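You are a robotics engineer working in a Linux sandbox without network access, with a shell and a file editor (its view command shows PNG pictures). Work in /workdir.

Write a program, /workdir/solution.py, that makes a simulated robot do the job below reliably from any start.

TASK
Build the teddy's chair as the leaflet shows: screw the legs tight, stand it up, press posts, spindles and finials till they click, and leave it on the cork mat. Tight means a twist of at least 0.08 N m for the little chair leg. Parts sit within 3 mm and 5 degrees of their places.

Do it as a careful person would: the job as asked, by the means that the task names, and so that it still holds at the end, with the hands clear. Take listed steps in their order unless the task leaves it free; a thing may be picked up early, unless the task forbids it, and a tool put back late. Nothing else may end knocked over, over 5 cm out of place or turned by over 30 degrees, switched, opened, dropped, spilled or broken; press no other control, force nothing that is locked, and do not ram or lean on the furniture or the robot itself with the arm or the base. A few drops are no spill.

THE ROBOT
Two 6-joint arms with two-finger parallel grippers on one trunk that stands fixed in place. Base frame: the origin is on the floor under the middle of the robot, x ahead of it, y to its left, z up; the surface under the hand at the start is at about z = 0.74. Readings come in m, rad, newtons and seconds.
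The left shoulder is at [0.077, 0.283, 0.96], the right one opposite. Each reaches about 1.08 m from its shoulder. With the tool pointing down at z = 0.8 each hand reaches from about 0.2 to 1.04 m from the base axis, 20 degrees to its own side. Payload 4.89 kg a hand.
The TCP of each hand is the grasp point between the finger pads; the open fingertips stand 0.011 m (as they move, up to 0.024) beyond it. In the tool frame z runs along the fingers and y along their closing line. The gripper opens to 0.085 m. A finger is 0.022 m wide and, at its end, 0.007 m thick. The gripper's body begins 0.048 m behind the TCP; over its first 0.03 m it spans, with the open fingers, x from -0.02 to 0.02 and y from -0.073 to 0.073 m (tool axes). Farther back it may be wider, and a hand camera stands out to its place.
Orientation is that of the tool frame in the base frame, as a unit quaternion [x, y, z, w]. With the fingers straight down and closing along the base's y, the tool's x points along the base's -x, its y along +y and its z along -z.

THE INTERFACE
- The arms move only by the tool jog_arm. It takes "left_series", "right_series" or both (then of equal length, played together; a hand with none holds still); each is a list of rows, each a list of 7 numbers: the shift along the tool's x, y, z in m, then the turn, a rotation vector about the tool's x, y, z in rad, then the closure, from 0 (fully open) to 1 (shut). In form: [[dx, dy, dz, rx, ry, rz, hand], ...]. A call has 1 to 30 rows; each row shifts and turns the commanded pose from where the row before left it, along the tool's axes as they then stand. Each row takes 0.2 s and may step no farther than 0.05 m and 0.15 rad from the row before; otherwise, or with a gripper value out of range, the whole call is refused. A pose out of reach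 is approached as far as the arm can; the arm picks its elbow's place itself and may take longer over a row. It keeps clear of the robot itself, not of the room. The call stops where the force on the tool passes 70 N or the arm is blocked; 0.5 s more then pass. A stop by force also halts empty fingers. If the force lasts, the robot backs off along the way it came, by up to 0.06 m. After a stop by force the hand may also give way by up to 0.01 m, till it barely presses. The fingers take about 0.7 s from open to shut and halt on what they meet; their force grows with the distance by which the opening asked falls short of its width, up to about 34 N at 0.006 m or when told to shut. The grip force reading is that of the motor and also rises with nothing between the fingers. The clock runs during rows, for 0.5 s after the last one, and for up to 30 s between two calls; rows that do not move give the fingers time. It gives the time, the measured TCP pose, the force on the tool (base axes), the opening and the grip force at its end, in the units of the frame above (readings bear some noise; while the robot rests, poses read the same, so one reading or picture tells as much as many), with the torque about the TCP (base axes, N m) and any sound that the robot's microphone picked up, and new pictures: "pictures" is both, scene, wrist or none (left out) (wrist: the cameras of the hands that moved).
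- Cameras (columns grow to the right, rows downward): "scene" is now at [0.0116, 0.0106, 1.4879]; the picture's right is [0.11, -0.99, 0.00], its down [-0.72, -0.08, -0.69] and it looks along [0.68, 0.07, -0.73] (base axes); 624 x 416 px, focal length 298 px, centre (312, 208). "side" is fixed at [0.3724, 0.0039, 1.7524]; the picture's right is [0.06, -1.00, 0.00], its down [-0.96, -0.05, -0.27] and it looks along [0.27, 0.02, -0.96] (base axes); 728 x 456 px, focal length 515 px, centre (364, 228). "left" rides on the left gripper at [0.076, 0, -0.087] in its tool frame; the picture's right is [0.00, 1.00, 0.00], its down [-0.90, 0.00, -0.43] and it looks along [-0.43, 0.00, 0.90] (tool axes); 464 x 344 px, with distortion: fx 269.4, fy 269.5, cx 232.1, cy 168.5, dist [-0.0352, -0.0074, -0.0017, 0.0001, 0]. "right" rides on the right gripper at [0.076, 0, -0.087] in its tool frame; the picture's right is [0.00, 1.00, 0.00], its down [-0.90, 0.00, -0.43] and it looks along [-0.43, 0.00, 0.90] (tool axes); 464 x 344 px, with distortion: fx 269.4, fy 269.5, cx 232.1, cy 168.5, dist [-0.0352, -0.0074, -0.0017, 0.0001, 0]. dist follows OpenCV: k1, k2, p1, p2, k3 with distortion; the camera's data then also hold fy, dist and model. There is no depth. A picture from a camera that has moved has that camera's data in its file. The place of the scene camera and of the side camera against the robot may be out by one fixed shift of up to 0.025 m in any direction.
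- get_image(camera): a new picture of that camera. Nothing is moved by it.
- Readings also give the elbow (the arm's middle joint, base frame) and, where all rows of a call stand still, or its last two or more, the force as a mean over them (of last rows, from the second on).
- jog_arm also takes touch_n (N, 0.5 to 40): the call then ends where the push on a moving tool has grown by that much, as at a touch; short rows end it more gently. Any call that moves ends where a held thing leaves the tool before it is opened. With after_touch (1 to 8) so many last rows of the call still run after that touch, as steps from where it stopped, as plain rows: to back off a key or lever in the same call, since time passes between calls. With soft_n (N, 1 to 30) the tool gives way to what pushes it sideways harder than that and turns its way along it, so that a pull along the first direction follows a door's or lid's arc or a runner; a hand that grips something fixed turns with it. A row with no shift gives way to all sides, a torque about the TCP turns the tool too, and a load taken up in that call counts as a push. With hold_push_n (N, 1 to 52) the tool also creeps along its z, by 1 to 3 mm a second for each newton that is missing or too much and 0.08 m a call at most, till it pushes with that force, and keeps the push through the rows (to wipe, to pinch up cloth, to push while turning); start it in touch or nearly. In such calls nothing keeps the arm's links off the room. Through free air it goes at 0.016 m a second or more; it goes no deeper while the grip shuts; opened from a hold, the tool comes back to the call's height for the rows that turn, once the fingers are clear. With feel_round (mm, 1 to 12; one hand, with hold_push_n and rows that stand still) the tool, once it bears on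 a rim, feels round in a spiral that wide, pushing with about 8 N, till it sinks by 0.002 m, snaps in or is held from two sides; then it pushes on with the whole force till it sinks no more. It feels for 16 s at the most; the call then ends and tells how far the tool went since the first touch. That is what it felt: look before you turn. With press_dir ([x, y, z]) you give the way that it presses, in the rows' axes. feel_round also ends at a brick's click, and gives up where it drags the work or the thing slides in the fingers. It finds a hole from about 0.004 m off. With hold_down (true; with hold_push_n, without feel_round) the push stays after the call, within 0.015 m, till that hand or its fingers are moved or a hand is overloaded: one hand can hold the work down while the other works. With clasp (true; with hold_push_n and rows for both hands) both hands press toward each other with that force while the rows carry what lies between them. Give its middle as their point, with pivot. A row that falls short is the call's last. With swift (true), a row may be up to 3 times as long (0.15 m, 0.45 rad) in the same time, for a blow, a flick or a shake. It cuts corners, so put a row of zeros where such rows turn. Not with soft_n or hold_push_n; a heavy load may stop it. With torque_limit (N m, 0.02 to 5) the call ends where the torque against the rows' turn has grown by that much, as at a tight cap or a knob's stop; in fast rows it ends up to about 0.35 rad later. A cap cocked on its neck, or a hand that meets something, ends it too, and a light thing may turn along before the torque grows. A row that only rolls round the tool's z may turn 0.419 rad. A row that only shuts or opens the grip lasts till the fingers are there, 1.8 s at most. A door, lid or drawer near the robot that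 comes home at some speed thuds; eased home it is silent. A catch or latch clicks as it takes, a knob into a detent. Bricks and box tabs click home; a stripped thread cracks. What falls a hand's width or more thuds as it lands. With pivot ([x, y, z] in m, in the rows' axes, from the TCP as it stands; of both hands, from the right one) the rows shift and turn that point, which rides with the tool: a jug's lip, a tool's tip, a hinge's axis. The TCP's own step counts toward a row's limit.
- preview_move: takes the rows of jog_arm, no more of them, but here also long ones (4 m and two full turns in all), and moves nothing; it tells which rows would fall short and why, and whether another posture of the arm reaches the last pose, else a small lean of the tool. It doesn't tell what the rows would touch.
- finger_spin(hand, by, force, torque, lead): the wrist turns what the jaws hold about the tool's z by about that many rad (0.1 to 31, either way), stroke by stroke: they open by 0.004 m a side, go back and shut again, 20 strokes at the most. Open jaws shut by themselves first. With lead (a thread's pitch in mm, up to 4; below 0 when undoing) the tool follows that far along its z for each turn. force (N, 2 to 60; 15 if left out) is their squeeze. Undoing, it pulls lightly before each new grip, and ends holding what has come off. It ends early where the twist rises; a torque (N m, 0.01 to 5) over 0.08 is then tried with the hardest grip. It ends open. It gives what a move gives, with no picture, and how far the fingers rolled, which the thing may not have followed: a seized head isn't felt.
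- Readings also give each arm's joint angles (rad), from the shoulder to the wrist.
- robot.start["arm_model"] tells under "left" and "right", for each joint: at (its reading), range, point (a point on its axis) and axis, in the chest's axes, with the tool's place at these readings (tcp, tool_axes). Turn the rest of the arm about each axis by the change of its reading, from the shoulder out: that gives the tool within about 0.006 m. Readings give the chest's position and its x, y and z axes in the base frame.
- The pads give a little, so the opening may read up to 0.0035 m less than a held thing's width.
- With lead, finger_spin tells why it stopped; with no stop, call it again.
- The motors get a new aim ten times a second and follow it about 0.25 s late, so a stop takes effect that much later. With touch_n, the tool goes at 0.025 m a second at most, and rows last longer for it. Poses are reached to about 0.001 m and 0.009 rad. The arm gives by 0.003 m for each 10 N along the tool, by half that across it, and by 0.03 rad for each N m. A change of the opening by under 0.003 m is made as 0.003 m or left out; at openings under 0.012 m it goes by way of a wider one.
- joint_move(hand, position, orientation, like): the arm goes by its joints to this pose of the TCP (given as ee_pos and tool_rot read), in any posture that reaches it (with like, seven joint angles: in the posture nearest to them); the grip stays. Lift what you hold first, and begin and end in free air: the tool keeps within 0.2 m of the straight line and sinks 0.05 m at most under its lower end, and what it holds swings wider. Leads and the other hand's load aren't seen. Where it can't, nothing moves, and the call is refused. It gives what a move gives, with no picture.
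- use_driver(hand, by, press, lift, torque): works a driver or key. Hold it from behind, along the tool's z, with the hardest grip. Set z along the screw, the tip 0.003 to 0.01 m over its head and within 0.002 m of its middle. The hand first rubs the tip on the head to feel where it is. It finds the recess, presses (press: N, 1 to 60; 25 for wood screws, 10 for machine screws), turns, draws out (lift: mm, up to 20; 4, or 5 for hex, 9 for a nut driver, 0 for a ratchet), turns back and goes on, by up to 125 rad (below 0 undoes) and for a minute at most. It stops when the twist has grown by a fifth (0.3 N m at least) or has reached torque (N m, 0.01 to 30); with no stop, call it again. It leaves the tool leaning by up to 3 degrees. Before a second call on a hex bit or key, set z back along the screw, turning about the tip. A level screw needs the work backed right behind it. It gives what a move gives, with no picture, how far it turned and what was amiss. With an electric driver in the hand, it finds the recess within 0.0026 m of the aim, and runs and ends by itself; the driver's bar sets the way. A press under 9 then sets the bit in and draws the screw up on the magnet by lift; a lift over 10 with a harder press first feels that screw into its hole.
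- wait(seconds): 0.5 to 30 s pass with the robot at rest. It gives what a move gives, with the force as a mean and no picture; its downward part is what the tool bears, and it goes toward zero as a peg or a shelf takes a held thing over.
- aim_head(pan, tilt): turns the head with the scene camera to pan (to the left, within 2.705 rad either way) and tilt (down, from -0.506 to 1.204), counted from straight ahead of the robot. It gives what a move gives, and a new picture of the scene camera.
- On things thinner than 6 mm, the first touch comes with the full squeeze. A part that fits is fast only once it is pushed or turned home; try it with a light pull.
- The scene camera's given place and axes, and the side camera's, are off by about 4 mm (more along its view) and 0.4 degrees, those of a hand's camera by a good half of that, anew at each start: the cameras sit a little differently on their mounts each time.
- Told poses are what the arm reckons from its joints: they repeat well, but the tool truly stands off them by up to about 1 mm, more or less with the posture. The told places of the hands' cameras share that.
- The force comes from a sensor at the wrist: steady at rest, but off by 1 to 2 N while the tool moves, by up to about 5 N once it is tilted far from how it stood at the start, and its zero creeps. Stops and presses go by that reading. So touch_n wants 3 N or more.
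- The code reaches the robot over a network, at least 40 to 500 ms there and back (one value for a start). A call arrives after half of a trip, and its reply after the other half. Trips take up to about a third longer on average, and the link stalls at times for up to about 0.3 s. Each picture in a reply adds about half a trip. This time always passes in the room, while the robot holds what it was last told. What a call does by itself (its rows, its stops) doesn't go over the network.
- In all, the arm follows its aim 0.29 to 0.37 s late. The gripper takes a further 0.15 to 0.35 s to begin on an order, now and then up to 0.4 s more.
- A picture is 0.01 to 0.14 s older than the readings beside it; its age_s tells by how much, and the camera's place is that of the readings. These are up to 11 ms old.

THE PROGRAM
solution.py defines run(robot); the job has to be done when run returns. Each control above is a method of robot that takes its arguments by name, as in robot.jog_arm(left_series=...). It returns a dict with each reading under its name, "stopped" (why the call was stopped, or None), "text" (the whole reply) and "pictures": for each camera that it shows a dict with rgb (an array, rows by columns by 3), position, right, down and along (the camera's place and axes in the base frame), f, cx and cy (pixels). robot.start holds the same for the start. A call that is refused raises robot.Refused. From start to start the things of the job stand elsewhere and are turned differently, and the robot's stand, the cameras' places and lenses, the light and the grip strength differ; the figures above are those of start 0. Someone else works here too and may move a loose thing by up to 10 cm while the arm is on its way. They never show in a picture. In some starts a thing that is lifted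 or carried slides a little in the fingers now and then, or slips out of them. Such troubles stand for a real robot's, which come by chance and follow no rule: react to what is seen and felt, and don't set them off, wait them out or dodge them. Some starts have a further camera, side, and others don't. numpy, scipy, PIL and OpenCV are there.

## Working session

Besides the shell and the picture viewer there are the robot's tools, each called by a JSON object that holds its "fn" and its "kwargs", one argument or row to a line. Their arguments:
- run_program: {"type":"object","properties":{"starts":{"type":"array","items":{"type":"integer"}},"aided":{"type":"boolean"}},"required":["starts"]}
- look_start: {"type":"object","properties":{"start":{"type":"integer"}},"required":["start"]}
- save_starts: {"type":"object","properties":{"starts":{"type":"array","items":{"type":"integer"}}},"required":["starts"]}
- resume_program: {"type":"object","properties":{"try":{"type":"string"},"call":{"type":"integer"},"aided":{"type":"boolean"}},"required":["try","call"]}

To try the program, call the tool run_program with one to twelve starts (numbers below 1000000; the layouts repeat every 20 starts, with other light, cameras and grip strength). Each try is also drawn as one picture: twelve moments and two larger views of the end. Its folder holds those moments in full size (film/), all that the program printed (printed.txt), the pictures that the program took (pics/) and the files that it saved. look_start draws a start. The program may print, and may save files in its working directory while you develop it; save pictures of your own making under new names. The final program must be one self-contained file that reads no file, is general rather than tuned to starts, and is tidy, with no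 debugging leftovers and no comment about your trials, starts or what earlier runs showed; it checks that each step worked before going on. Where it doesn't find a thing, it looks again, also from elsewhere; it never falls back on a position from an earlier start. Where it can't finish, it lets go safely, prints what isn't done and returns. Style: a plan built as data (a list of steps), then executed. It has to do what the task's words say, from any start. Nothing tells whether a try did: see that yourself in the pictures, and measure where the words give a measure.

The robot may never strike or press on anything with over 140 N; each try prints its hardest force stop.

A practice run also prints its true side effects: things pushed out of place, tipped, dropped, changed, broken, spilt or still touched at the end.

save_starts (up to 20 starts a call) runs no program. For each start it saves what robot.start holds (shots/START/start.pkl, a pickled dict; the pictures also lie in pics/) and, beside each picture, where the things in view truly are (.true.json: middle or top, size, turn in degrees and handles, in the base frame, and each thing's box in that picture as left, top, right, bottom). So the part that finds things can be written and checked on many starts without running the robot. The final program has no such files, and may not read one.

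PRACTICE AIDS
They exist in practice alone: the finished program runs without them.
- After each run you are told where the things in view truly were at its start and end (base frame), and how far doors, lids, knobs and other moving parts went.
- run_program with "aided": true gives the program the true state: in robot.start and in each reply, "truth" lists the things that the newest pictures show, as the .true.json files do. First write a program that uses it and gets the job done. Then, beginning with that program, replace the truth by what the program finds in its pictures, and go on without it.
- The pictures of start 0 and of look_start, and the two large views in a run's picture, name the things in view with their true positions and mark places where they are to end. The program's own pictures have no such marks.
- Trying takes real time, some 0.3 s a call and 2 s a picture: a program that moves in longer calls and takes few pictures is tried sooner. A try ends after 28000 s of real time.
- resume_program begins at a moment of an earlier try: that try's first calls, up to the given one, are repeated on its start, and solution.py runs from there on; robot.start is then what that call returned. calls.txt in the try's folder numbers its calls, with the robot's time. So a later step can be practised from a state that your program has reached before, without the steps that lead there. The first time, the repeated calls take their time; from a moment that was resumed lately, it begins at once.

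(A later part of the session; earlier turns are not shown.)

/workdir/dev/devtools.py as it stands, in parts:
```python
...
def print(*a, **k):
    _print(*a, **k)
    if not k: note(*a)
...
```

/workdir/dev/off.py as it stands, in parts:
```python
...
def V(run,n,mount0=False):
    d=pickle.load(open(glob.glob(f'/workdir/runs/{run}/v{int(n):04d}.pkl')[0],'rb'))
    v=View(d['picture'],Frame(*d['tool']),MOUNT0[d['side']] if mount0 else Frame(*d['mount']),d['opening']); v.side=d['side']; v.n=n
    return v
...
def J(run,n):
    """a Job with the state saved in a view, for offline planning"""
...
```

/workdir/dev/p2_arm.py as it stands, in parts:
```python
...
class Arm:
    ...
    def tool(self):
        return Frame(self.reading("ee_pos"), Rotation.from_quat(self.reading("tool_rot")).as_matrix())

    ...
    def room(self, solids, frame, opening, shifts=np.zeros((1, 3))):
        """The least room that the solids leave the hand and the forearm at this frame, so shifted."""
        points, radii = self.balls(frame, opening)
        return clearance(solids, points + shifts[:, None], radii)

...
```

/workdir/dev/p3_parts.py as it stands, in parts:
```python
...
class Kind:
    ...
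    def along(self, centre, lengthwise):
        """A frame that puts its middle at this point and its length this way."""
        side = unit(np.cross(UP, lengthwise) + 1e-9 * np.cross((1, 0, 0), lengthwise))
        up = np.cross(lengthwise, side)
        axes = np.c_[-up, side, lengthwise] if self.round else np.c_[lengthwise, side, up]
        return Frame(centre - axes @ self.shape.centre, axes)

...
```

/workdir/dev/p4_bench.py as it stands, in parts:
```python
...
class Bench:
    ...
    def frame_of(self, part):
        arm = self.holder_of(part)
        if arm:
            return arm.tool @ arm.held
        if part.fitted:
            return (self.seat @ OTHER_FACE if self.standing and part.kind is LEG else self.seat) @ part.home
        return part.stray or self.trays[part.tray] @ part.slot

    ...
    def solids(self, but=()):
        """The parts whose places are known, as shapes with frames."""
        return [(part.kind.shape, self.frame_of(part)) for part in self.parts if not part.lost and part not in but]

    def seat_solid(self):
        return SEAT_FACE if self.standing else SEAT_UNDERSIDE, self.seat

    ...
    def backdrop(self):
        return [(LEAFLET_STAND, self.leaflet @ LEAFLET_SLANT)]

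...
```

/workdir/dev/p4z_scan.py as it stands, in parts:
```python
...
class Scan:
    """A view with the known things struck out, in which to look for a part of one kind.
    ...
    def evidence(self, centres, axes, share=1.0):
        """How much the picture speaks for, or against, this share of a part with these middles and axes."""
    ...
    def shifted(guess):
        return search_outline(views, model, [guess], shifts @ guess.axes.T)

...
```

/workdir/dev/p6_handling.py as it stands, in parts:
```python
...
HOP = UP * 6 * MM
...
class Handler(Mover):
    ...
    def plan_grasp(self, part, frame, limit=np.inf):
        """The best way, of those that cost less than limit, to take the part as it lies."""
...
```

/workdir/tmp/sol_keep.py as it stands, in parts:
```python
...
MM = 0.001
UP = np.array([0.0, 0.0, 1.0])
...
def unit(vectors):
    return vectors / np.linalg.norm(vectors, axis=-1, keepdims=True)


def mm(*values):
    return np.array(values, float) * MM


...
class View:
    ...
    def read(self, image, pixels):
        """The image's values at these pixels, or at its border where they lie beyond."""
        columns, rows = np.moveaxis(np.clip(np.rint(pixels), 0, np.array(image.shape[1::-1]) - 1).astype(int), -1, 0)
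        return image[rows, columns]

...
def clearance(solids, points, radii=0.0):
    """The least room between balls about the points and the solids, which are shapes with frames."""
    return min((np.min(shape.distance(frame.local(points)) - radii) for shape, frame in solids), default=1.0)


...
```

```bash
cd /workdir; cat dev/vis.py | head -30; ls runs/048_start48/v07[0-4]*; cat > tmp/a1.py <<'E'
exec(open('/workdir/dev/off.py').read())
run='048_start48'
ns=[int(f[-8:-4]) for f in sorted(glob.glob(f'/workdir/runs/{run}/v07[1-4]*.pkl'))]
print(ns)
ims=[]
for n in [ns[0],ns[1],ns[2],ns[7],ns[8]]:
    v=V(run,n); ims.append(np.ascontiguousarray(np.clip(v.rgb[::-1,::-1,::-1],0,255).astype(np.uint8)))
ims.append(ims[0]*0)
cv2.imwrite('/workdir/tmp/a.png',np.vstack([np.hstack(ims[:3]),np.hstack(ims[3:])]))
E
python3 tmp/a1.py
```

```text
import numpy as np, cv2, json
np.set_printoptions(precision=4, suppress=True, linewidth=200)
def load(f):
    f=f[:-4] if f.endswith('.png') else f
    p=json.load(open(f+'.json')); p={k:(np.array(v) if isinstance(v,list) else v) for k,v in p.items()}
    p['rgb']=cv2.imread(f+'.png')[:,:,::-1].copy(); return p
def proj(p,P):
    d=np.asarray(P,float)-p['position']
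    z=d@p['along']; x=d@p['right']/z; y=d@p['down']/z
    if 'dist' in p:
        k1,k2,p1,p2,k3=p['dist']; r=x*x+y*y; k=1+r*(k1+r*(k2+r*k3))
        x,y=x*k+2*p1*x*y+p2*(r+2*x*x), y*k+p1*(r+2*y*y)+2*p2*x*y
    return np.stack([p['cx']+p['f']*x,p['cy']+p.get('fy',p['f'])*y],-1)
def ray(p,uv):
    K=np.array([[p['f'],0,p['cx']],[0,p.get('fy',p['f']),p['cy']],[0,0,1.]])
    q=cv2.undistortPoints(np.array(uv,float).reshape(-1,1,2),K,np.array(p.get('dist',np.zeros(5)),float)).reshape(-1,2)
    return q[:,:1]*p['right']+q[:,1:]*p['down']+p['along']
def ortho(p,o,ex,ey,xr,yr,res=0.00025,grid=0.01,off=0.0):
    xs=np.arange(xr[0],xr[1],res); ys=np.arange(yr[1],yr[0],-res)
    P=np.array(o)+xs[None,:,None]*np.array(ex)+ys[:,None,None]*np.array(ey)
    uv=(proj(p,P)-off).astype(np.float32)
    im=cv2.remap(p['rgb'][:,:,::-1].copy(),uv[...,0],uv[...,1],cv2.INTER_CUBIC)
    if grid:
        ov=im.copy()
        for g in np.arange(np.ceil(xr[0]/grid),xr[1]/grid):
            u=int(round((g*grid-xr[0])/res)); cv2.line(ov,(u,0),(u,im.shape[0]),(255,255,0),1); cv2.putText(im,'%d'%round(g*grid*1000),(u-10,12),0,0.35,(255,255,255),1)
        for g in np.arange(np.ceil(yr[0]/grid),yr[1]/grid):
            v=int(round((yr[1]-g*grid)/res)); cv2.line(ov,(0,v),(im.shape[1],v),(255,255,0),1); cv2.putText(im,'%d'%round(g*grid*1000),(0,v+4),0,0.35,(255,255,255),1)
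        im=cv2.addWeighted(im,0.8,ov,0.2,0)
    return im
runs/048_start48/v0701.pkl
runs/048_start48/v0714.pkl
runs/048_start48/v0717.pkl
runs/048_start48/v0719.pkl
runs/048_start48/v0721.pkl
runs/048_start48/v0723.pkl
runs/048_start48/v0725.pkl
runs/048_start48/v0727.pkl
runs/048_start48/v0730.pkl
runs/048_start48/v0732.pkl
runs/048_start48/v0734.pkl
runs/048_start48/v0736.pkl
runs/048_start48/v0738.pkl
runs/048_start48/v0740.pkl
runs/048_start48/v0747.pkl
[714, 717, 719, 721, 723, 725, 727, 730, 732, 734, 736, 738, 740, 747]
```

View /workdir/tmp/a.png

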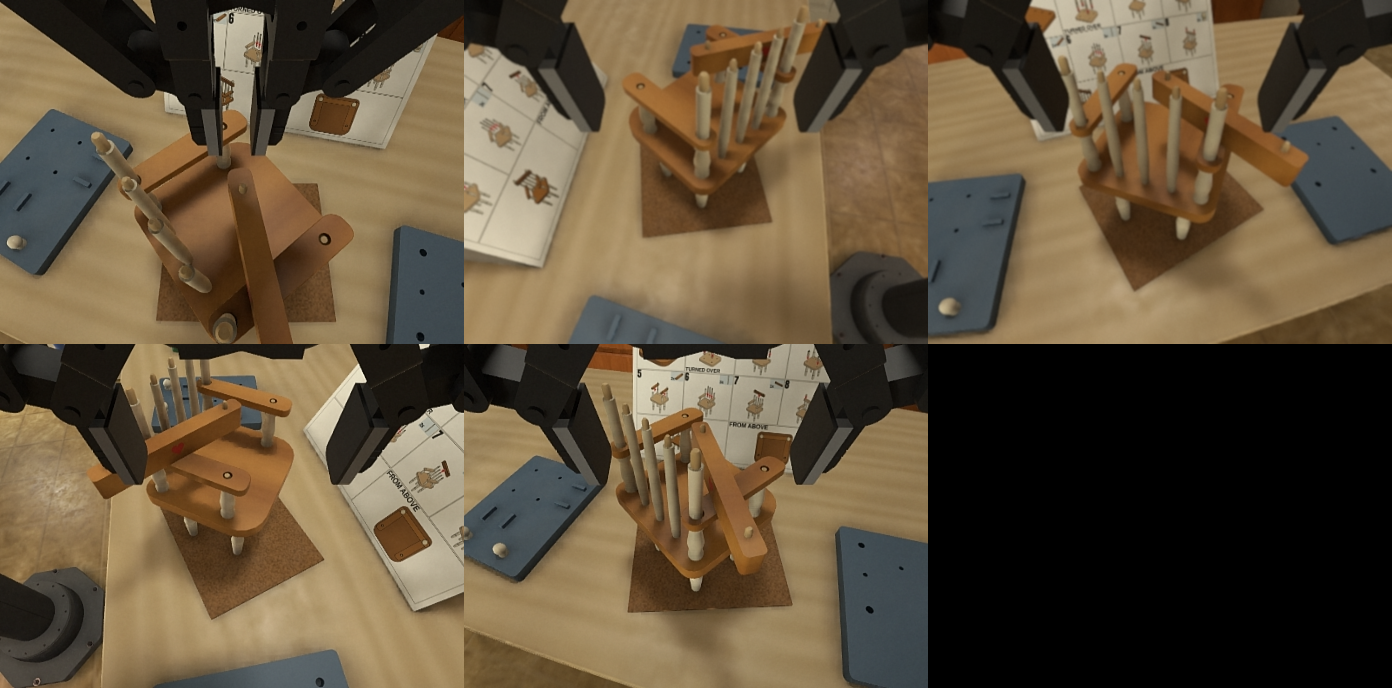

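```bash
cd /workdir; cat > tmp/a2.py <<'E'
exec(open('/workdir/dev/off.py').read())
run='048_start48'
ns=[717, 719, 721, 723, 725, 727, 730, 732, 734, 736, 738, 740]
j=J(run,740); part=j.parts[13]
views=[V(run,n) for n in ns]
kind, seat, floors, others = part.kind, j.seat_solid(), j.floors(), j.solids([part])
scans=[Scan(v,kind,others,seat,floors[1:],j.backdrop()) for v in views]
c=mm(676,-111,970); ax=np.array([np.cos(np.radians(28)),np.sin(np.radians(28)),0])
print(part.stray)
for s in scans:
    print(s.view.n, round(s.range,2), len(s.bars), s.evidence(c[None],ax[None]), [round(np.linalg.norm(np.cross(b[0],c-s.eye))/MM) for b in s.bars], round(np.linalg.norm(c-s.eye),2))
ims=[]
for k in (0,1,6,7):
    s=scans[k]; im=np.clip(s.view.rgb[...,::-1],0,255).astype(np.uint8).copy()
    a=im.copy(); a[~(s.wood&s.free)]//=3; a[s.struck&s.free]=(255,0,0)
    ims.append(a[::-1,::-1])
cv2.imwrite('/workdir/tmp/a.png',np.vstack([np.hstack(ims[:2]),np.hstack(ims[2:])]))
E
python3 tmp/a2.py
```

```text
Traceback (most recent call last):
  File "/workdir/tmp/a2.py", line 5, in <module>
    views=[V(run,n) for n in ns]
           ~^^^^^^^
  File "<string>", line 12, in V
IndexError: list index out of range
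```

View /workdir/tmp/a.png

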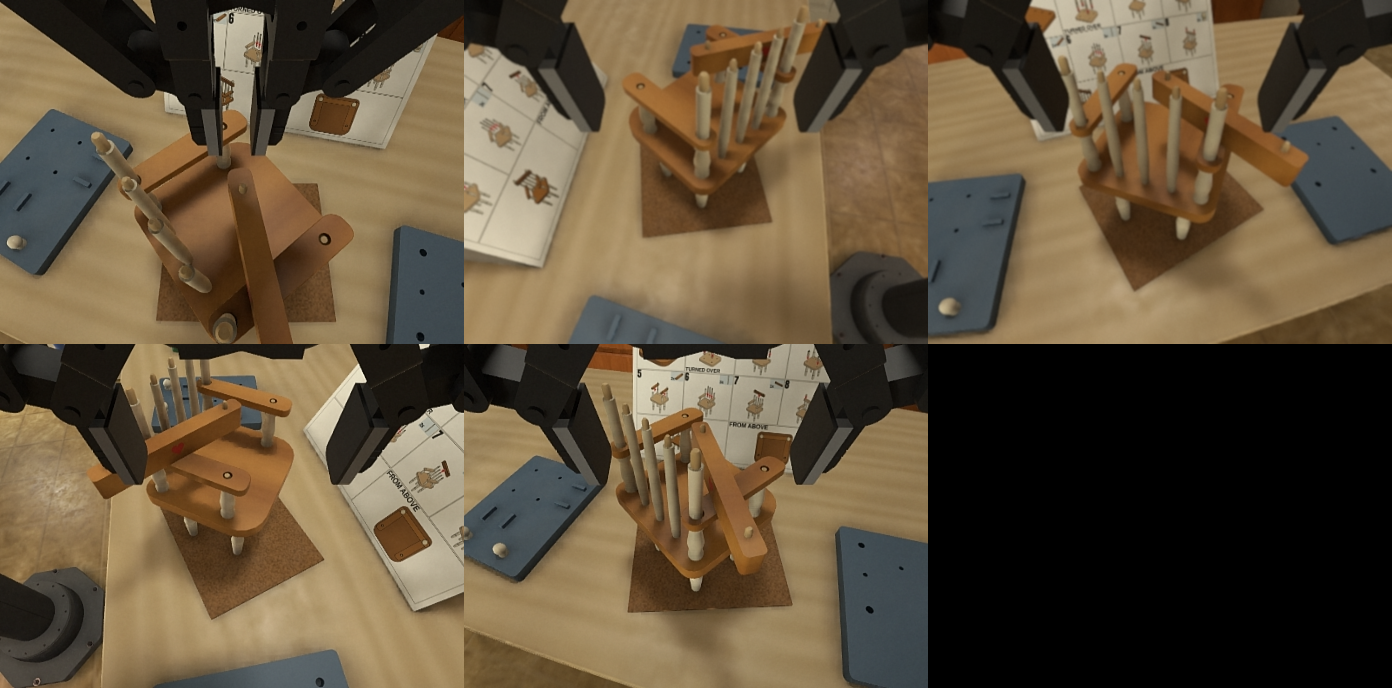

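```bash
cd /workdir; cut -c1-150 runs/048_start36/printed.txt | uniq -c; f=runs/048_start36/log.txt; awk '/INJECT 1[0-2]/{p=1} p' $f | grep -v "^    TRUE \[" | grep -v "freely\|lead " | cut -c1-220 | head -70
```

```text
      1 put on part 10 (armrest): DEV drop
      1 press in part 13 (spindle): DEV drop
      2 press in part 13 (spindle): the spindle is not to be found
      1 press in part 13 (spindle): the hand did not get a good hold of the spindle
      6 press in part 13 (spindle): the spindle lies where no hand gets at it
      5 press in part 13 (spindle): the spindle is not to be found
      1 Not done: press in part 13 (spindle); put on part 14 (top rail); press in part 15 (finial); press in part 16 (finial); look the chair over
#513 t=1081.5 INJECT 12 0.6559201039526955 17
#514 t=1086.6 TEXT heard: thud, thud
#515 t=1088.1 TEXT heard: thud, thud
press in part 13 (spindle): DEV drop
#516 t=1089.5 TROUBLE
#522 t=1097.3 seat 0.79 0.88 [661.8 -54.6 887. ] mm, yaw 165.45, tilt 0.00 [-0.34 -1.1   0.  ]
#548 t=1142.2 suspects [(0.69, array([ 871., -148.,  765.])), (0.62, array([900., -88., 747.])), (0.6, array([1030., -272.,  745.])), (0.6, array([947., 100., 764.])), (0.41, array([ 704., -348.,  827.])), (0.46, array([
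    TRUELOST 12 {'name': 'back spindle', 'centre': [0.321, -0.264, 0.006], 'size': [0.012, 0.012, 0.143], 'yaw': -43.0, 'tilt': 91, 'foot_top_z': [-0.004, 0.015]}
#553 t=1179.4 closely right Fit(frame=[876.3 -91.3 776.2] mm, yaw 85.30, tilt 105.64, share=0.48223350253807107, shares=array([0.48]))
    TRUEPART [] mine [ 871.07 -149.54  759.85] [-0.09 -0.96 -0.27] 106
#558 t=1196.1 closely right Fit(frame=[905.6 -57.3 752. ] mm, yaw 80.33, tilt 101.29, share=0.39195979899497485, shares=array([0.39]))
    TRUEPART [] mine [ 896.04 -116.08  740.09] [-0.16 -0.97 -0.2 ] 101
#567 t=1222.5 closely left Fit(frame=[918.7  59.5 790. ] mm, yaw -124.94, tilt 122.66, share=0.255, shares=array([0.26]))
    TRUEPART [] mine [947.33 101.88 757.24] [ 0.47  0.7  -0.54] 123
#572 t=1238.2 closely right Fit(frame=[1008.1 -346.2  733.8] mm, yaw 76.02, tilt 80.00, share=0.45893719806763283, shares=array([0.46]))
    TRUEPART [] mine [1022.51 -288.09  744.31] [0.24 0.96 0.17] 80
press in part 13 (spindle): the spindle is not to be found
#572 t=1238.2 TROUBLE
#579 t=1249.4 seat 0.8 0.92 [661.7 -54.6 887. ] mm, yaw 165.42, tilt 0.00 [0.13 0.05 0.  ]
#605 t=1294.3 suspects [(0.68, array([ 886., -119.,  752.])), (0.64, array([1053., -203.,  749.])), (0.55, array([ 702., -344.,  831.])), (0.45, array([ 705., -466.,  826.])), (0.48, array([ 729., -406.,  831.])), (0.3, 
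    TRUELOST 12 {'name': 'back spindle', 'centre': [0.321, -0.264, 0.006], 'size': [0.012, 0.012, 0.143], 'yaw': -43.0, 'tilt': 91, 'foot_top_z': [-0.004, 0.015]}
#611 t=1333.8 closely right Fit(frame=[899.3 -68.9 754.2] mm, yaw -105.20, tilt 90.55, share=0.4744897959183674, shares=array([0.47]))
    TRUEPART [] mine [ 883.33 -127.55  753.62] [-0.26 -0.96 -0.01] 91
#615 t=1346.3 closely right Fit(frame=[1073.7 -115.6  761.4] mm, yaw 77.53, tilt 96.78, share=0.609375, shares=array([0.61]))
    TRUEPART [] mine [1060.73 -174.52  754.27] [-0.21 -0.97 -0.12] 97
#620 t=1363.8 closely right Fit(frame=[ 706.3 -348.6  867.1] mm, yaw 179.92, tilt 177.78, share=0.37748344370860926, shares=array([0.38]))
    TRUEPART [] mine [ 703.92 -348.37  806.41] [-0.04  0.   -1.  ] 178
#625 t=1380.0 closely right Fit(frame=[ 729.5 -403.4  869. ] mm, yaw 179.92, tilt 178.02, share=0.36538461538461536, shares=array([0.37]))
    TRUEPART [] mine [ 728.81 -405.42  808.24] [-0.01 -0.03 -1.  ] 178
#625 t=1380.0 nudge right [1027.1 -310.3  768.8] mm, yaw 87.23, tilt 131.56 [12.68 57.62  0.  ]
#631 t=1425.3 seat 0.77 0.85 [661.9 -54.6 887. ] mm, yaw 165.43, tilt 0.00 [-0.17 -0.1   0.  ]
#657 t=1475.4 suspects [(0.34, array([ 702., -344.,  827.])), (0.46, array([ 703., -463.,  829.])), (0.5, array([ 729., -405.,  824.])), (0.33, array([597., -68., 949.]))]
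    TRUELOST 12 {'name': 'back spindle', 'centre': [0.321, -0.264, 0.006], 'size': [0.012, 0.012, 0.143], 'yaw': -43.0, 'tilt': 91, 'foot_top_z': [-0.004, 0.015]}
#662 t=1507.4 closely right Fit(frame=[ 730.6 -403.8  879.4] mm, yaw 179.92, tilt 179.14, share=0.36257309941520466, shares=array([0.36]))
    TRUEPART [] mine [ 731.04 -404.65  818.69] [ 0.01 -0.01 -1.  ] 179
#666 t=1520.6 closely right Fit(frame=[ 700.  -465.9  764.2] mm, yaw 179.91, tilt 0.85, share=0.2640449438202247, shares=array([0.26]))
    TRUEPART [] mine [ 699.08 -466.12  824.94] [-0.01 -0.    1.  ] 1
press in part 13 (spindle): the spindle is not to be found
#666 t=1520.6 TROUBLE
#673 t=1533.0 seat 0.76 0.96 [661.7 -54.6 887. ] mm, yaw 165.44, tilt 0.00 [0.13 0.1  0.  ]
#699 t=1583.2 suspects [(0.63, array([1025., -273.,  756.])), (0.59, array([898., -93., 748.])), (0.37, array([ 703., -345.,  823.])), (0.42, array([ 701., -466.,  821.])), (0.4, array([ 730., -408.,  829.])), (0.34, arr
    TRUELOST 12 {'name': 'back spindle', 'centre': [0.321, -0.264, 0.006], 'size': [0.012, 0.012, 0.143], 'yaw': -43.0, 'tilt': 91, 'foot_top_z': [-0.004, 0.015]}
#704 t=1615.0 closely right Fit(frame=[1011.8 -309.   753.9] mm, yaw 73.65, tilt 88.80, share=0.5643564356435643, shares=array([0.56]))
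    TRUEPART [] mine [1028.9  -250.75  755.22] [0.28 0.96 0.02] 89
#709 t=1630.3 closely right Fit(frame=[904.  -46.5 760.4] mm, yaw 80.65, tilt 103.09, share=0.4221105527638191, shares=array([0.42]))
    TRUEPART [] mine [ 894.71 -104.99  746.62] [-0.15 -0.96 -0.23] 103
#714 t=1645.8 closely right Fit(frame=[ 702.8 -467.   848.7] mm, yaw 179.92, tilt 178.84, share=0.4461538461538462, shares=array([0.45]))
    TRUEPART [] mine [ 702.   -467.92  787.92] [-0.01 -0.02 -1.  ] 179
#718 t=1658.1 closely right Fit(frame=[ 727.5 -408.9  884. ] mm, yaw 179.91, tilt 178.30, share=0.3448275862068966, shares=array([0.34]))
    TRUEPART [] mine [ 729.2  -408.45  823.27] [ 0.03  0.01 -1.  ] 178
#718 t=1658.1 grasp 13.0 right lean 20 [ -8.8  -16.31   5.04] [0.46 0.85 0.26] [ -33.72 -115.08   -2.52] (77.33655976104332, 0.036279087509869634)
#725 t=1690.2 grip 0.0 [ 0.48 -0.12  0.33]
press in part 13 (spindle): the hand did not get a good hold of the spindle
#725 t=1690.2 TROUBLE
#735 t=1710.6 closely right Fit(frame=[1011.3 -304.8  755.7] mm, yaw 71.15, tilt 89.47, share=0.5454545454545454, shares=array([0.55]))
    TRUEPART [] mine [1029.07 -246.71  756.31] [0.29 0.96 0.01] 89
#737 t=1715.0 seat 0.77 0.92 [661.8 -54.5 887. ] mm, yaw 165.44, tilt 0.00 [-0.05 -0.14  0.  ]
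#763 t=1761.3 suspects [(0.5, array([1051., -201.,  760.])), (0.47, array([ 703., -343.,  820.])), (0.4, array([ 703., -465.,  832.])), (0.35, array([ 731., -404.,  824.])), (0.29, array([596., -70., 951.]))]
    TRUELOST 12 {'name': 'back spindle', 'centre': [0.321, -0.264, 0.006], 'size': [0.012, 0.012, 0.143], 'yaw': -43.0, 'tilt': 91, 'foot_top_z': [-0.004, 0.015]}
#768 t=1793.1 closely right Fit(frame=[1063.4 -117.6  791.4] mm, yaw 82.74, tilt 113.86, share=0.5927835051546392, shares=array([0.59]))
    TRUEPART [] mine [1057.23 -172.84  766.82] [-0.1  -0.91 -0.4 ] 114
#772 t=1806.3 closely right Fit(frame=[ 700.6 -347.9  866.5] mm, yaw 179.91, tilt 177.71, share=0.34210526315789475, shares=array([0.34]))
    TRUEPART [] mine [ 702.02 -345.97  805.83] [ 0.02  0.03 -1.  ] 178
press in part 13 (spindle): the spindle lies where no hand gets at it
#772 t=1806.3 TROUBLE
#781 t=1842.8 closely right Fit(frame=[1068.   -98.3  795.8] mm, yaw 159.39, tilt 115.86, share=0.5594059405940595, shares=array([0.56]))
    TRUEPART [] mine [1061.97 -152.64  769.31] [-0.1  -0.89 -0.44] 116
#783 t=1848.7 seat 0.78 0.92 [661.6 -54.5 887. ] mm, yaw 165.43, tilt 0.00 [0.23 0.   0.  ]
#809 t=1901.4 suspects [(0.33, array([ 701., -346.,  824.])), (0.43, array([ 702., -465.,  831.])), (0.5, array([ 728., -405.,  823.])), (0.25, array([595., -67., 956.]))]
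    TRUELOST 12 {'name': 'back spindle', 'centre': [0.321, -0.264, 0.006], 'size': [0.012, 0.012, 0.143], 'yaw': -43.0, 'tilt': 91, 'foot_top_z': [-0.004, 0.015]}
```

```bash
cd /workdir; sed -i "s/^run=/R_=/; s/J(run/J(R_/; s/V(run/V(R_/" tmp/a2.py; python3 tmp/a2.py
```

```text
[ 686.8  -40.5 1048.8] mm, yaw -124.87, tilt 0.11
717 0.47 0 [0.02] [] 0.34
719 0.47 1 [0.04] [66] 0.26
721 0.49 1 [-0.] [166] 0.42
723 0.49 0 [-0.] [] 0.33
725 0.46 0 [-0.] [] 0.42
727 0.49 0 [-0.] [] 0.62
730 0.48 0 [-0.01] [] 0.29
732 0.47 0 [0.02] [] 0.25
734 0.49 0 [-0.] [] 0.35
736 0.5 0 [0.01] [] 0.29
738 0.47 0 [-0.] [] 0.35
740 0.5 1 [-0.] [524] 0.54
```

```bash
cd /workdir; cut -c1-150 runs/048_start41/printed.txt | uniq -c; f=runs/048_start41/log.txt; awk '/INJECT 1[0-2]/{p=1} p' $f | grep -v "^    TRUE \[" | grep -v "freely\|lead " | cut -c1-200 | head -75
```

```text
      1 screw in part 4 (leg): the leg did not go in
      1 screw in part 4 (leg): the leg has swung round in the fingers
      1 press in part 7 (short post): DEV drop
      1 press in part 11 (spindle): DEV drop
      1 press in part 11 (spindle): the spindle did not go in
      1 press in part 12 (spindle): the right hand lost what it held
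     14 press in part 13 (spindle): the seat is not seen well enough
      1 press in part 13 (spindle): the right hand lost what it held
      1 Not done: press in part 13 (spindle); put on part 14 (top rail); press in part 15 (finial); press in part 16 (finial); look the chair over
#628 t=1511.7 INJECT 10 0.5755547180846862 17
press in part 11 (spindle): DEV drop
#631 t=1519.9 TROUBLE
#635 t=1526.5 carry 7 [1148, 1110, 1072, 1035, 1067, 1105, 1105] 0
#637 t=1531.3 seat 0.72 0.78 [ 687.4 -112.2  887. ] mm, yaw 148.36, tilt 0.00 [-0.52 -0.07  0.  ]
    TRUEHELD [] seat [(array([-0.41,  0.15, -9.  ]), -0.4, 0)]
#640 t=1535.6 touch True [ 0.44  0.24 57.9 ]
#643 t=1542.9 gauge 45.80453098899817
press in part 11 (spindle): the spindle did not go in
#643 t=1542.9 TROUBLE
#652 t=1560.5 examined [0.74] [  5.05   1.83 -13.48] 5.402960056326401
    TRUEPART [(array([ 1.46, -8.18,  7.52]), -90.0, 45)] mine [ 728.54  234.18 1113.48] [ 0.09 -0.69  0.72] 44
#657 t=1570.0 taken 0.0099 [ 0.1  1.6 -0.6] [ 1.4 -0.5 -0.8]
#665 t=1589.1 examined [0.91] [ 1.28 -0.34  9.86] 0.24603502742684924
    TRUEPART [(array([-0.15, -1.47,  0.26]), -89.0, 45)] mine [ 727.15  202.47 1147.74] [ 0.   -0.71  0.71] 45
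#671 t=1601.6 taken 0.0105 [ 0.8 -0.8  0.2] [-0.4  1.9 -1.4]
#674 t=1608.0 carry 15 [1169, 1131, 1093, 1055, 1017, 990, 985, 1023, 1061, 1099, 1137, 1175, 1175, 1175, 1137] 0
#676 t=1615.2 seat 0.8 0.83 [ 687.7 -112.2  887. ] mm, yaw 148.37, tilt 0.00 [-0.3  -0.11  0.  ]
    TRUEHELD [(array([-0.03,  0.36, -1.19]), 1)] seat [(array([-0.72,  0.21, -9.  ]), -0.4, 0)]
#680 t=1625.1 touch True [-0.8  -0.54  1.06]
#681 t=1627.2 push 13 [655.3 -54.5 979.7] [ 1.1 -0.1 13.5]
#682 t=1629.3 push 21 [655.6 -54.3 976.1] [ 0.7  0.2 17.5]
#690 t=1639.7 seat 0.8 0.94 [ 687.5 -111.9  887. ] mm, yaw 148.43, tilt 0.00 [ 0.33 -0.13  0.  ]
#694 t=1647.3 TEXT heard: snap
#694 t=1647.3 push 25 [ 655.2  -54.3 1044.3] [-0.3 -0.3 25. ]
#698 t=1652.5 STEP 18 press in part 12 (spindle)
#700 t=1658.2 tray 1.0 [-0.08 -0.27  0.  ]
#700 t=1658.2 part spindle 0.89 [ 0.39 -0.34  0.  ] 0.0
#704 t=1666.5 grip 0.0105
#705 t=1668.4 carry 25 [909, 909, 909, 909, 909, 909, 909, 909, 909, 909, 889, 916, 954, 992, 1030, 1068, 1106, 1106, 1106, 1106, 1106, 1106, 1068, 1036, 1036] 0
#707 t=1676.2 seat 0.7 0.91 [ 682.7 -112.8  887. ] mm, yaw 143.44, tilt 0.00 [3.61 3.26 0.  ]
    TRUEHELD [] seat [(array([-0.73, -0.19, -9.  ]), 0.6, 0)]
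#711 t=1684.5 TEXT stopped in row 8 (right hand): the held thing left the tool; the commanded pose is now the measured one
press in part 12 (spindle): the right hand lost what it held
#711 t=1684.5 TROUBLE
#718 t=1694.9 seat 0.83 0.81 [ 680.9 -113.9  887. ] mm, yaw 142.17, tilt 0.00 [0.86 1.99 0.  ]
#744 t=1744.7 suspects [(0.98, array([ 663., -156.,  894.])), (0.57, array([ 907., -218.,  745.])), (0.1, array([ 752., -395.,  829.])), (0.27, array([ 751., -516.,  827.])), (0.22, array([636., -80.,
    TRUELOST 11 {'name': 'back spindle', 'centre': [0.663, -0.154, 0.893], 'size': [0.012, 0.012, 0.143], 'yaw': 34.0, 'tilt': 91, 'foot_top_z': [0.883, 0.902]}
#749 t=1779.2 closely right Fit(frame=[ 697.6 -206.1  894. ] mm, yaw -57.03, tilt 90.83, share=0.7602040816326531, shares=array([0.76]))
    TRUEPART [(array([-1.51,  1.14, -0.09]), 34.0, 91)] mine [ 664.51 -155.14  893.09] [-0.54  0.84 -0.01] 91
#749 t=1779.2 nudge right [ 686.  -229.   917.9] mm, yaw 122.97, tilt 160.00 [40.27 26.12 -0.  ]
#756 t=1835.5 seat 0.84 0.77 [ 681.  -113.7  887. ] mm, yaw 142.17, tilt 0.00 [ 0.02 -0.2   0.  ]
#784 t=1893.4 suspects [(0.79, array([ 658., -157.,  894.])), (0.59, array([ 899., -225.,  759.])), (0.53, array([ 907., -212.,  748.])), (0.13, array([ 755., -392.,  823.])), (0.12, array([ 752., -51
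    TRUELOST 11 {'name': 'back spindle', 'centre': [0.659, -0.157, 0.893], 'size': [0.012, 0.012, 0.143], 'yaw': 57.0, 'tilt': 91, 'foot_top_z': [0.886, 0.9]}
#790 t=1935.9 closely right Fit(frame=[ 711.5 -190.4  894.2] mm, yaw -32.67, tilt 91.07, share=0.8624338624338624, shares=array([0.86]))
    TRUEPART [(array([-1.4 ,  0.65, -0.04]), 57.0, 91)] mine [ 660.4  -157.65  893.04] [-0.84  0.54 -0.02] 91
#790 t=1935.9 grasp 15.0 right lean 29 [ 17.5  -11.22   4.35] [-0.73  0.47  0.5 ] [ 33.68 -21.6    0.76] (-32.32966056989456, 0.12218296450641786)
#796 t=1955.2 grip 0.0105 [ 0.36 -0.02 -0.17]
#802 t=1973.2 examined [0.65] [-0.01  0.61  0.59] 0.42887845070293024
    TRUEPART [(array([-0.18,  0.97, -0.84]), 70.0, 111)] mine [ 704.18  244.03 1112.84] [-0.7   0.62 -0.36] 111
#807 t=1982.3 taken 0.0111 [-0.1  1.7 -0.5] [ 1.6 -0.3 -0.9]
#815 t=2005.7 examined [0.82] [ 0.24 -0.66  0.05] 0.2548426834703078
    TRUEPART [(array([-0.62, -0.66,  0.36]), 91.0, 45)] mine [ 726.62  220.66 1129.64] [-0.01 -0.71  0.71] 45
#821 t=2018.1 taken 0.0105 [ 0.  -0.7 -1.4] [ 1.7  1.6 -1.1]
#824 t=2024.6 carry 19 [1151, 1113, 1075, 1037, 999, 961, 923, 906, 887, 922, 960, 998, 1016, 1054, 1092, 1130, 1168, 1168, 1130] -45
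#827 t=2033.8 seat 0.55 0.72 [ 680.6 -113.7  887. ] mm, yaw 142.11, tilt 0.00 [0.32 0.15 0.  ]
    TRUEHELD [(array([-0.03, -0.35, -0.29]), 0)] seat [(array([-0.62,  0.65, -9.  ]), -0.1, 0)]
#835 t=2048.1 touch True [-0.28  0.27  1.76]
#836 t=2050.1 push 13 [635.1 -76.5 979.4] [ 0.5  0.  13.4]
#837 t=2052.2 TEXT heard: snap
#837 t=2052.2 push 21 [635.3 -77.2 975.6] [-1.1 -0.9 17.2]
#842 t=2058.8 STEP 19 press in part 13 (spindle)
#844 t=2064.2 tray 1.0 [0.11 0.22 0.  ]
#844 t=2064.2 part spindle 0.88 [ 0.91 -0.23  0.  ] 0.0
#849 t=2073.8 grip 0.0105
#850 t=2075.7 carry 26 [908, 908, 908, 908, 908, 908, 908, 908, 908, 888, 888, 888, 888, 888, 892, 921, 959, 997, 1035, 1067, 1105, 1105, 1105, 1105, 1105, 1105] 87
#852 t=2083.8 seat 0.41 0.84 [ 681.1 -113.3  887. ] mm, yaw 141.97, tilt 0.00 [-0.2  -0.57  0.  ]
#854 t=2087.8 find seat [(0.58, 0.75), (0.21, 0.61), (0.21, 0.13), (0.19, 0.11), (0.58, 0.75), (0.24, 0.15), (0.19, 0.23), (0.22, 0.13)] [ 680.9 -113.3  886.5] mm, yaw 142.06, tilt 0.00 [ 680.6 -113.7
#858 t=2116.8 stance 0.65 0.81 [ 681.2 -113.2  886.3] mm, yaw 141.99, tilt 0.16 [-0.  0.  1.]
#858 t=2116.8 carry 8 [1150, 1112, 1105, 1105, 1105, 1105, 1105, 1105] -5
#860 t=2122.0 seat 0.4 0.84 [ 681.  -113.2  887. ] mm, yaw 141.92, tilt 0.00 [0.19 0.04 0.  ]
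#862 t=2126.0 find seat [(0.64, 0.79), (0.21, 0.61), (0.2, 0.24), (0.28, 0.22), (0.64, 0.76), (0.24, 0.11), (0.23, 0.34), (0.25, 0.13)] [ 680.9 -113.4  886.6] mm, yaw 141.80, tilt 0.00 [ 681.2 -113.2 
#866 t=2154.5 stance 0.67 0.81 [ 681.3 -113.2  886.3] mm, yaw 141.98, tilt 0.16 [-0.  0.  1.]
press in part 13 (spindle): the seat is not seen well enough
#866 t=2154.5 TROUBLE
```

```bash
cd /workdir; f=runs/048_start41/log.txt; grep -n "^    TRUE \[" $f | python3 -c "
import sys,re
for l in sys.stdin:
    n,rest=l.split(':',1); T=eval(rest.strip()[5:])
    print(n,[t for t in T if t[0] in ('armrest','seat','spindle')])
" | cut -c1-420 | head -14; grep -n "TROUBLE" $f | head -10; sed -n '/STEP 9 /,/STEP 10/p' $f | grep -v "^    TRUE \[" | grep -v turned | cut -c1-200 | head -40
```

```text
8 [('seat', [690, -131, 753], 101.0, 180)]
16 [('seat', [690, -131, 753], 101.0, 180)]
37 [('seat', [689, -131, 760], 101.0, 180)]
39 [('seat', [687, -129, 753], 101.0, 180)]
80 [('seat', [687, -129, 753], 101.0, 180), ('armrest', [752, 51, 745], -139.0, 0), ('armrest', [683, 244, 773], -5.0, 0), ('spindle', [753, -395, 821], -90.0, 0), ('spindle', [780, -455, 821], -90.0, 0), ('spindle', [753, -515, 821], -90.0, 0)]
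85 [('seat', [687, -129, 753], 101.0, 180), ('armrest', [752, 51, 745], -139.0, 0), ('armrest', [683, 244, 773], -5.0, 0), ('spindle', [753, -395, 821], -90.0, 0), ('spindle', [780, -455, 821], -90.0, 0), ('spindle', [753, -515, 821], -90.0, 0)]
107 [('seat', [686, -130, 782], 101.0, 179)]
109 [('seat', [686, -114, 870], -119.0, 179)]
111 [('seat', [686, -112, 931], 60.0, 0)]
113 [('seat', [686, -113, 878], 59.0, 0)]
145 [('seat', [687, -112, 878], 59.0, 0), ('armrest', [752, 51, 745], -139.0, 0), ('armrest', [683, 244, 773], -5.0, 0), ('spindle', [753, -395, 821], -90.0, 0), ('spindle', [780, -455, 821], -90.0, 0), ('spindle', [753, -515, 821], -90.0, 0)]
247 [('seat', [687, -112, 878], 58.0, 0), ('armrest', [716, -52, 952], 58.0, 0), ('armrest', [647, -165, 952], 58.0, 0), ('spindle', [721, -112, 958], -41.0, 8), ('spindle', [780, -455, 821], -90.0, 0), ('spindle', [753, -515, 821], -90.0, 0)]
255 [('seat', [687, -112, 878], 58.0, 0), ('armrest', [715, -52, 952], 58.0, 0), ('armrest', [647, -165, 952], 58.0, 0), ('spindle', [663, -65, 958], -32.0, 6), ('spindle', [780, -455, 821], -90.0, 0), ('spindle', [753, -515, 821], -90.0, 0)]
281 [('seat', [680, -113, 878], 52.0, 0), ('armrest', [716, -58, 952], 52.0, 0), ('armrest', [635, -162, 952], 52.0, 0), ('spindle', [654, -53, 949], -127.0, 0), ('spindle', [780, -455, 821], -90.0, 0), ('spindle', [736, -92, 896], -132.0, 94)]
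79:#187 t=437.5 TROUBLE
84:#196 t=459.5 TROUBLE
144:#359 t=827.9 TROUBLE
246:#631 t=1519.9 TROUBLE
254:#643 t=1542.9 TROUBLE
280:#711 t=1684.5 TROUBLE
333:#866 t=2154.5 TROUBLE
344:#886 t=2237.2 TROUBLE
361:#933 t=2382.5 TROUBLE
372:#952 t=2462.3 TROUBLE
#173 t=404.1 STEP 9 screw in part 4 (leg)
#175 t=409.8 tray 1.0 [-0.07  0.05  0.  ]
#175 t=409.8 part leg 0.81 [0.2  0.05 0.  ] 0.0
#178 t=417.4 grip 0.0204
#179 t=419.2 carry 20 [898, 898, 898, 898, 898, 916, 916, 916, 916, 916, 878, 878, 878, 882, 882, 882, 900, 900, 900, 900] -3
#181 t=425.8 seat 0.94 0.98 [ 686.9 -129.1  762. ] mm, yaw 10.97, tilt 0.00 [ 0.08 -0.12  0.  ]
#181 t=425.8 collar 0.25 [-1.15 -0.83  0.01]
    TRUEHELD [] seat [(array([ 0.06,  0.14, -9.  ]), 0.0, 180)]
#184 t=430.6 touch True [ 0.07 -0.56 44.3 ]
#187 t=437.5 gauge 40.79949968591545
screw in part 4 (leg): the leg did not go in
#187 t=437.5 TROUBLE
#196 t=459.5 examined [0.33, 0.86] [-42.87   0.56  -1.25] 21.62090890210569
    TRUEPART [(array([-0.03, -0.04, -0.74]), 92.0, 131)] mine [704.03 214.04 995.74] [0.37 0.65 0.67] 48
screw in part 4 (leg): the leg has swung round in the fingers
#196 t=459.5 TROUBLE
#207 t=484.5 examined [0.82] [0.03 0.49 0.25] 0.3241566677736066
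    TRUEPART [(array([-0.74, -0.88, -0.21]), 92.0, 131)] mine [723.74 214.88 995.21] [0.36 0.66 0.66] 49
#211 t=493.0 taken 0.0201 [ 1.2 -1.2 -1.3] [ 0.   1.8 -1.2]
#219 t=510.7 examined [0.76] [ 0.75 -0.19 -1.7 ] 0.32070299376602635
    TRUEPART [(array([-0.11,  1.25,  0.99]), 93.0, 135)] mine [ 725.11  229.75 1013.01] [-0.01  0.71  0.71] 45
#228 t=526.2 taken 0.0204 [-0.1  2.  -1.1] [ 0.8 -0.5 -1.2]
#231 t=533.6 carry 19 [1031, 993, 955, 917, 908, 911, 914, 903, 899, 879, 879, 879, 879, 883, 883, 901, 901, 901, 901] 0
#233 t=540.2 seat 0.92 0.98 [ 686.7 -129.   762. ] mm, yaw 11.04, tilt 0.00 [-0.17  0.22  0.  ]
#233 t=540.2 collar 0.6923076923076923 [-0.15  0.11  0.  ]
    TRUEHELD [(array([-0.36,  0.04, -1.09]), 180)] seat [(array([ 0.26, -0.05, -9.  ]), -0.0, 180)]
#244 t=556.7 touch True [-0.   -0.67  3.31]
#273 t=620.7 STEP 10 stand the chair up
```

```bash
cd /workdir; cat > tmp/a1.py <<'E'
exec(open('/workdir/dev/off.py').read())
R_='048_start41'
ims=[]
for n in [637,676,707,718,827,852]:
    v=V(R_,n); ims.append(np.ascontiguousarray(np.clip(v.rgb[::-1,::-1,::-1],0,255).astype(np.uint8)))
cv2.imwrite('/workdir/tmp/b.png',np.vstack([np.hstack(ims[:3]),np.hstack(ims[3:])]))
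E
python3 tmp/a1.py
```

```text
(no output)
```

View /workdir/tmp/b.png

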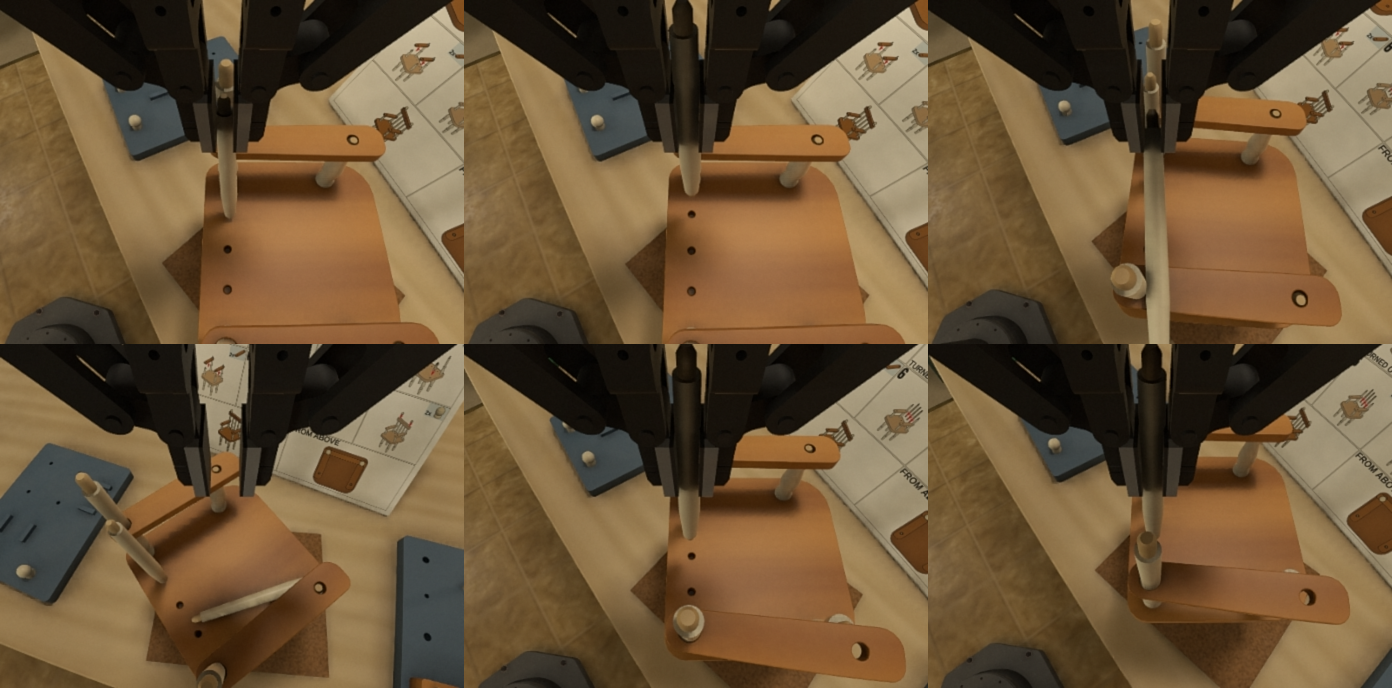

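```bash
cd /workdir; cat > tmp/a3.py <<'E'
exec(open('/workdir/dev/off.py').read())
R_='048_start41'
j=J(R_,790); part=j.parts[11]
v=V(R_,790)
frame=part.kind.along(mm(660.4,-157.65,893.04),unit(np.array([-0.84,0.54,-0.02])))
g=j.plan_grasp(part,frame); print(g.cost,g.arm.side,g.withdrawal/MM)
arm=g.arm; tool=frame@g.grip
ar=[(j.parts[9].kind.shape,j.frame_of(j.parts[9]))]
line=frame(part.kind.line(40))
for h in range(0,120,10):
    s=g.withdrawal+HOP+UP*h*MM
    print(h, round(clearance(ar,line+s)/MM,1), round(arm.room(ar,tool.shifted(s),0.0105)/MM,1), round(arm.room(ar,tool.shifted(s),g.opening)/MM,1))
ims=[]
for n in [749,756,788,790]:
    try: v=V(R_,n)
    except: print('no',n); continue
    ims.append(np.ascontiguousarray(np.clip(v.rgb[::-1,::-1,::-1],0,255).astype(np.uint8)))
cv2.imwrite('/workdir/tmp/b.png',np.hstack(ims))
E
python3 tmp/a3.py; f=runs/048_start38/log.txt; grep -n "#32[0-9] \|#33[0-5] " $f | cut -c1-220; ls runs/048_start38/v03*; cat dev/slides.py | head -20
```

```text
15.001337051617385 right [ 33.64 -21.64   0.8 ]
0 106.9 67.7 65.0
10 102.9 69.9 66.7
20 99.8 73.1 68.7
30 97.5 76.4 71.0
40 96.3 79.7 74.5
50 96.0 84.0 79.0
60 96.1 86.8 80.5
70 96.9 89.1 82.9
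80 98.7 92.0 85.8
90 101.5 95.6 89.6
100 105.2 100.0 94.4
110 109.7 105.1 99.7
no 788
123:#320 t=735.7 examined [0.77] [-0.22 -0.15  0.43] 0.7072389840278506
125:#326 t=747.2 taken 0.0116 [ 2.7  0.1 -0.4] [-2.9  2.5  2.7]
126:#329 t=754.5 carry 16 [1038, 1000, 962, 924, 924, 927, 930, 931, 931, 913, 926, 964, 1002, 1040, 1040, 1040] 0
127:#331 t=760.3 seat 0.22 0.3 [766.9 -20.2 887. ] mm, yaw 146.51, tilt 0.00 [ -0.63 -12.32   0.  ]
128:#333 t=762.8 find seat [(0.35, 0.38), (0.25, 0.33), (0.35, 0.62), (0.39, 0.59), (0.37, 0.49), (0.31, 0.44), (0.37, 0.62), (0.38, 0.63)] [736.7 -38.9 886.5] mm, yaw 65.77, tilt 0.00 [760.  -30.4 887. ] mm, yaw 148.59,
129:#335 t=777.0 find seat [(0.36, 0.47), (0.3, 0.68), (0.4, 0.42), (0.23, 0.45), (0.37, 0.66), (0.33, 0.72), (0.44, 0.48), (0.3, 0.38)] [753.5 -12.8 885. ] mm, yaw -24.17, tilt 0.00 [760.  -30.4 887. ] mm, yaw 148.59, t
runs/048_start38/v0306.pkl
runs/048_start38/v0308.pkl
runs/048_start38/v0318.pkl
runs/048_start38/v0320.pkl
runs/048_start38/v0331.pkl
runs/048_start38/v0333.pkl
runs/048_start38/v0335.pkl
runs/048_start38/v0337.pkl
runs/048_start38/v0342.pkl
runs/048_start38/v0344.pkl
runs/048_start38/v0346.pkl
runs/048_start38/v0348.pkl
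runs/048_start38/v0354.pkl
runs/048_start38/v0356.pkl
runs/048_start38/v0366.pkl
runs/048_start38/v0368.pkl
runs/048_start38/v0383.pkl
runs/048_start38/v0385.pkl
runs/048_start38/v0387.pkl
runs/048_start38/v0389.pkl
runs/048_start38/v0394.pkl
runs/048_start38/v0396.pkl
runs/048_start38/v0398.pkl
import sys,re,glob,numpy as np
for d in sys.argv[1:]:
    L=open(d+'/log.txt').read().split('\n'); step=''
    for i,l in enumerate(L):
        if ' STEP ' in l: step=' '.join(l.split()[3:])
        if 'TRUEHELD [(' in l:
            m=re.search(r'TRUEHELD \[\(array\(\[(.*?)\]\), (\w+)',l); v=np.array([float(x) for x in m.group(1).split(',')]); t=int(m.group(2)); t=min(t,180-t)
            if np.abs(v).max()>1.9 or t>1: print(d[5:],step,'true',v,t,'|',re.sub(r'\s+',' ',L[i-1])[:130])
```

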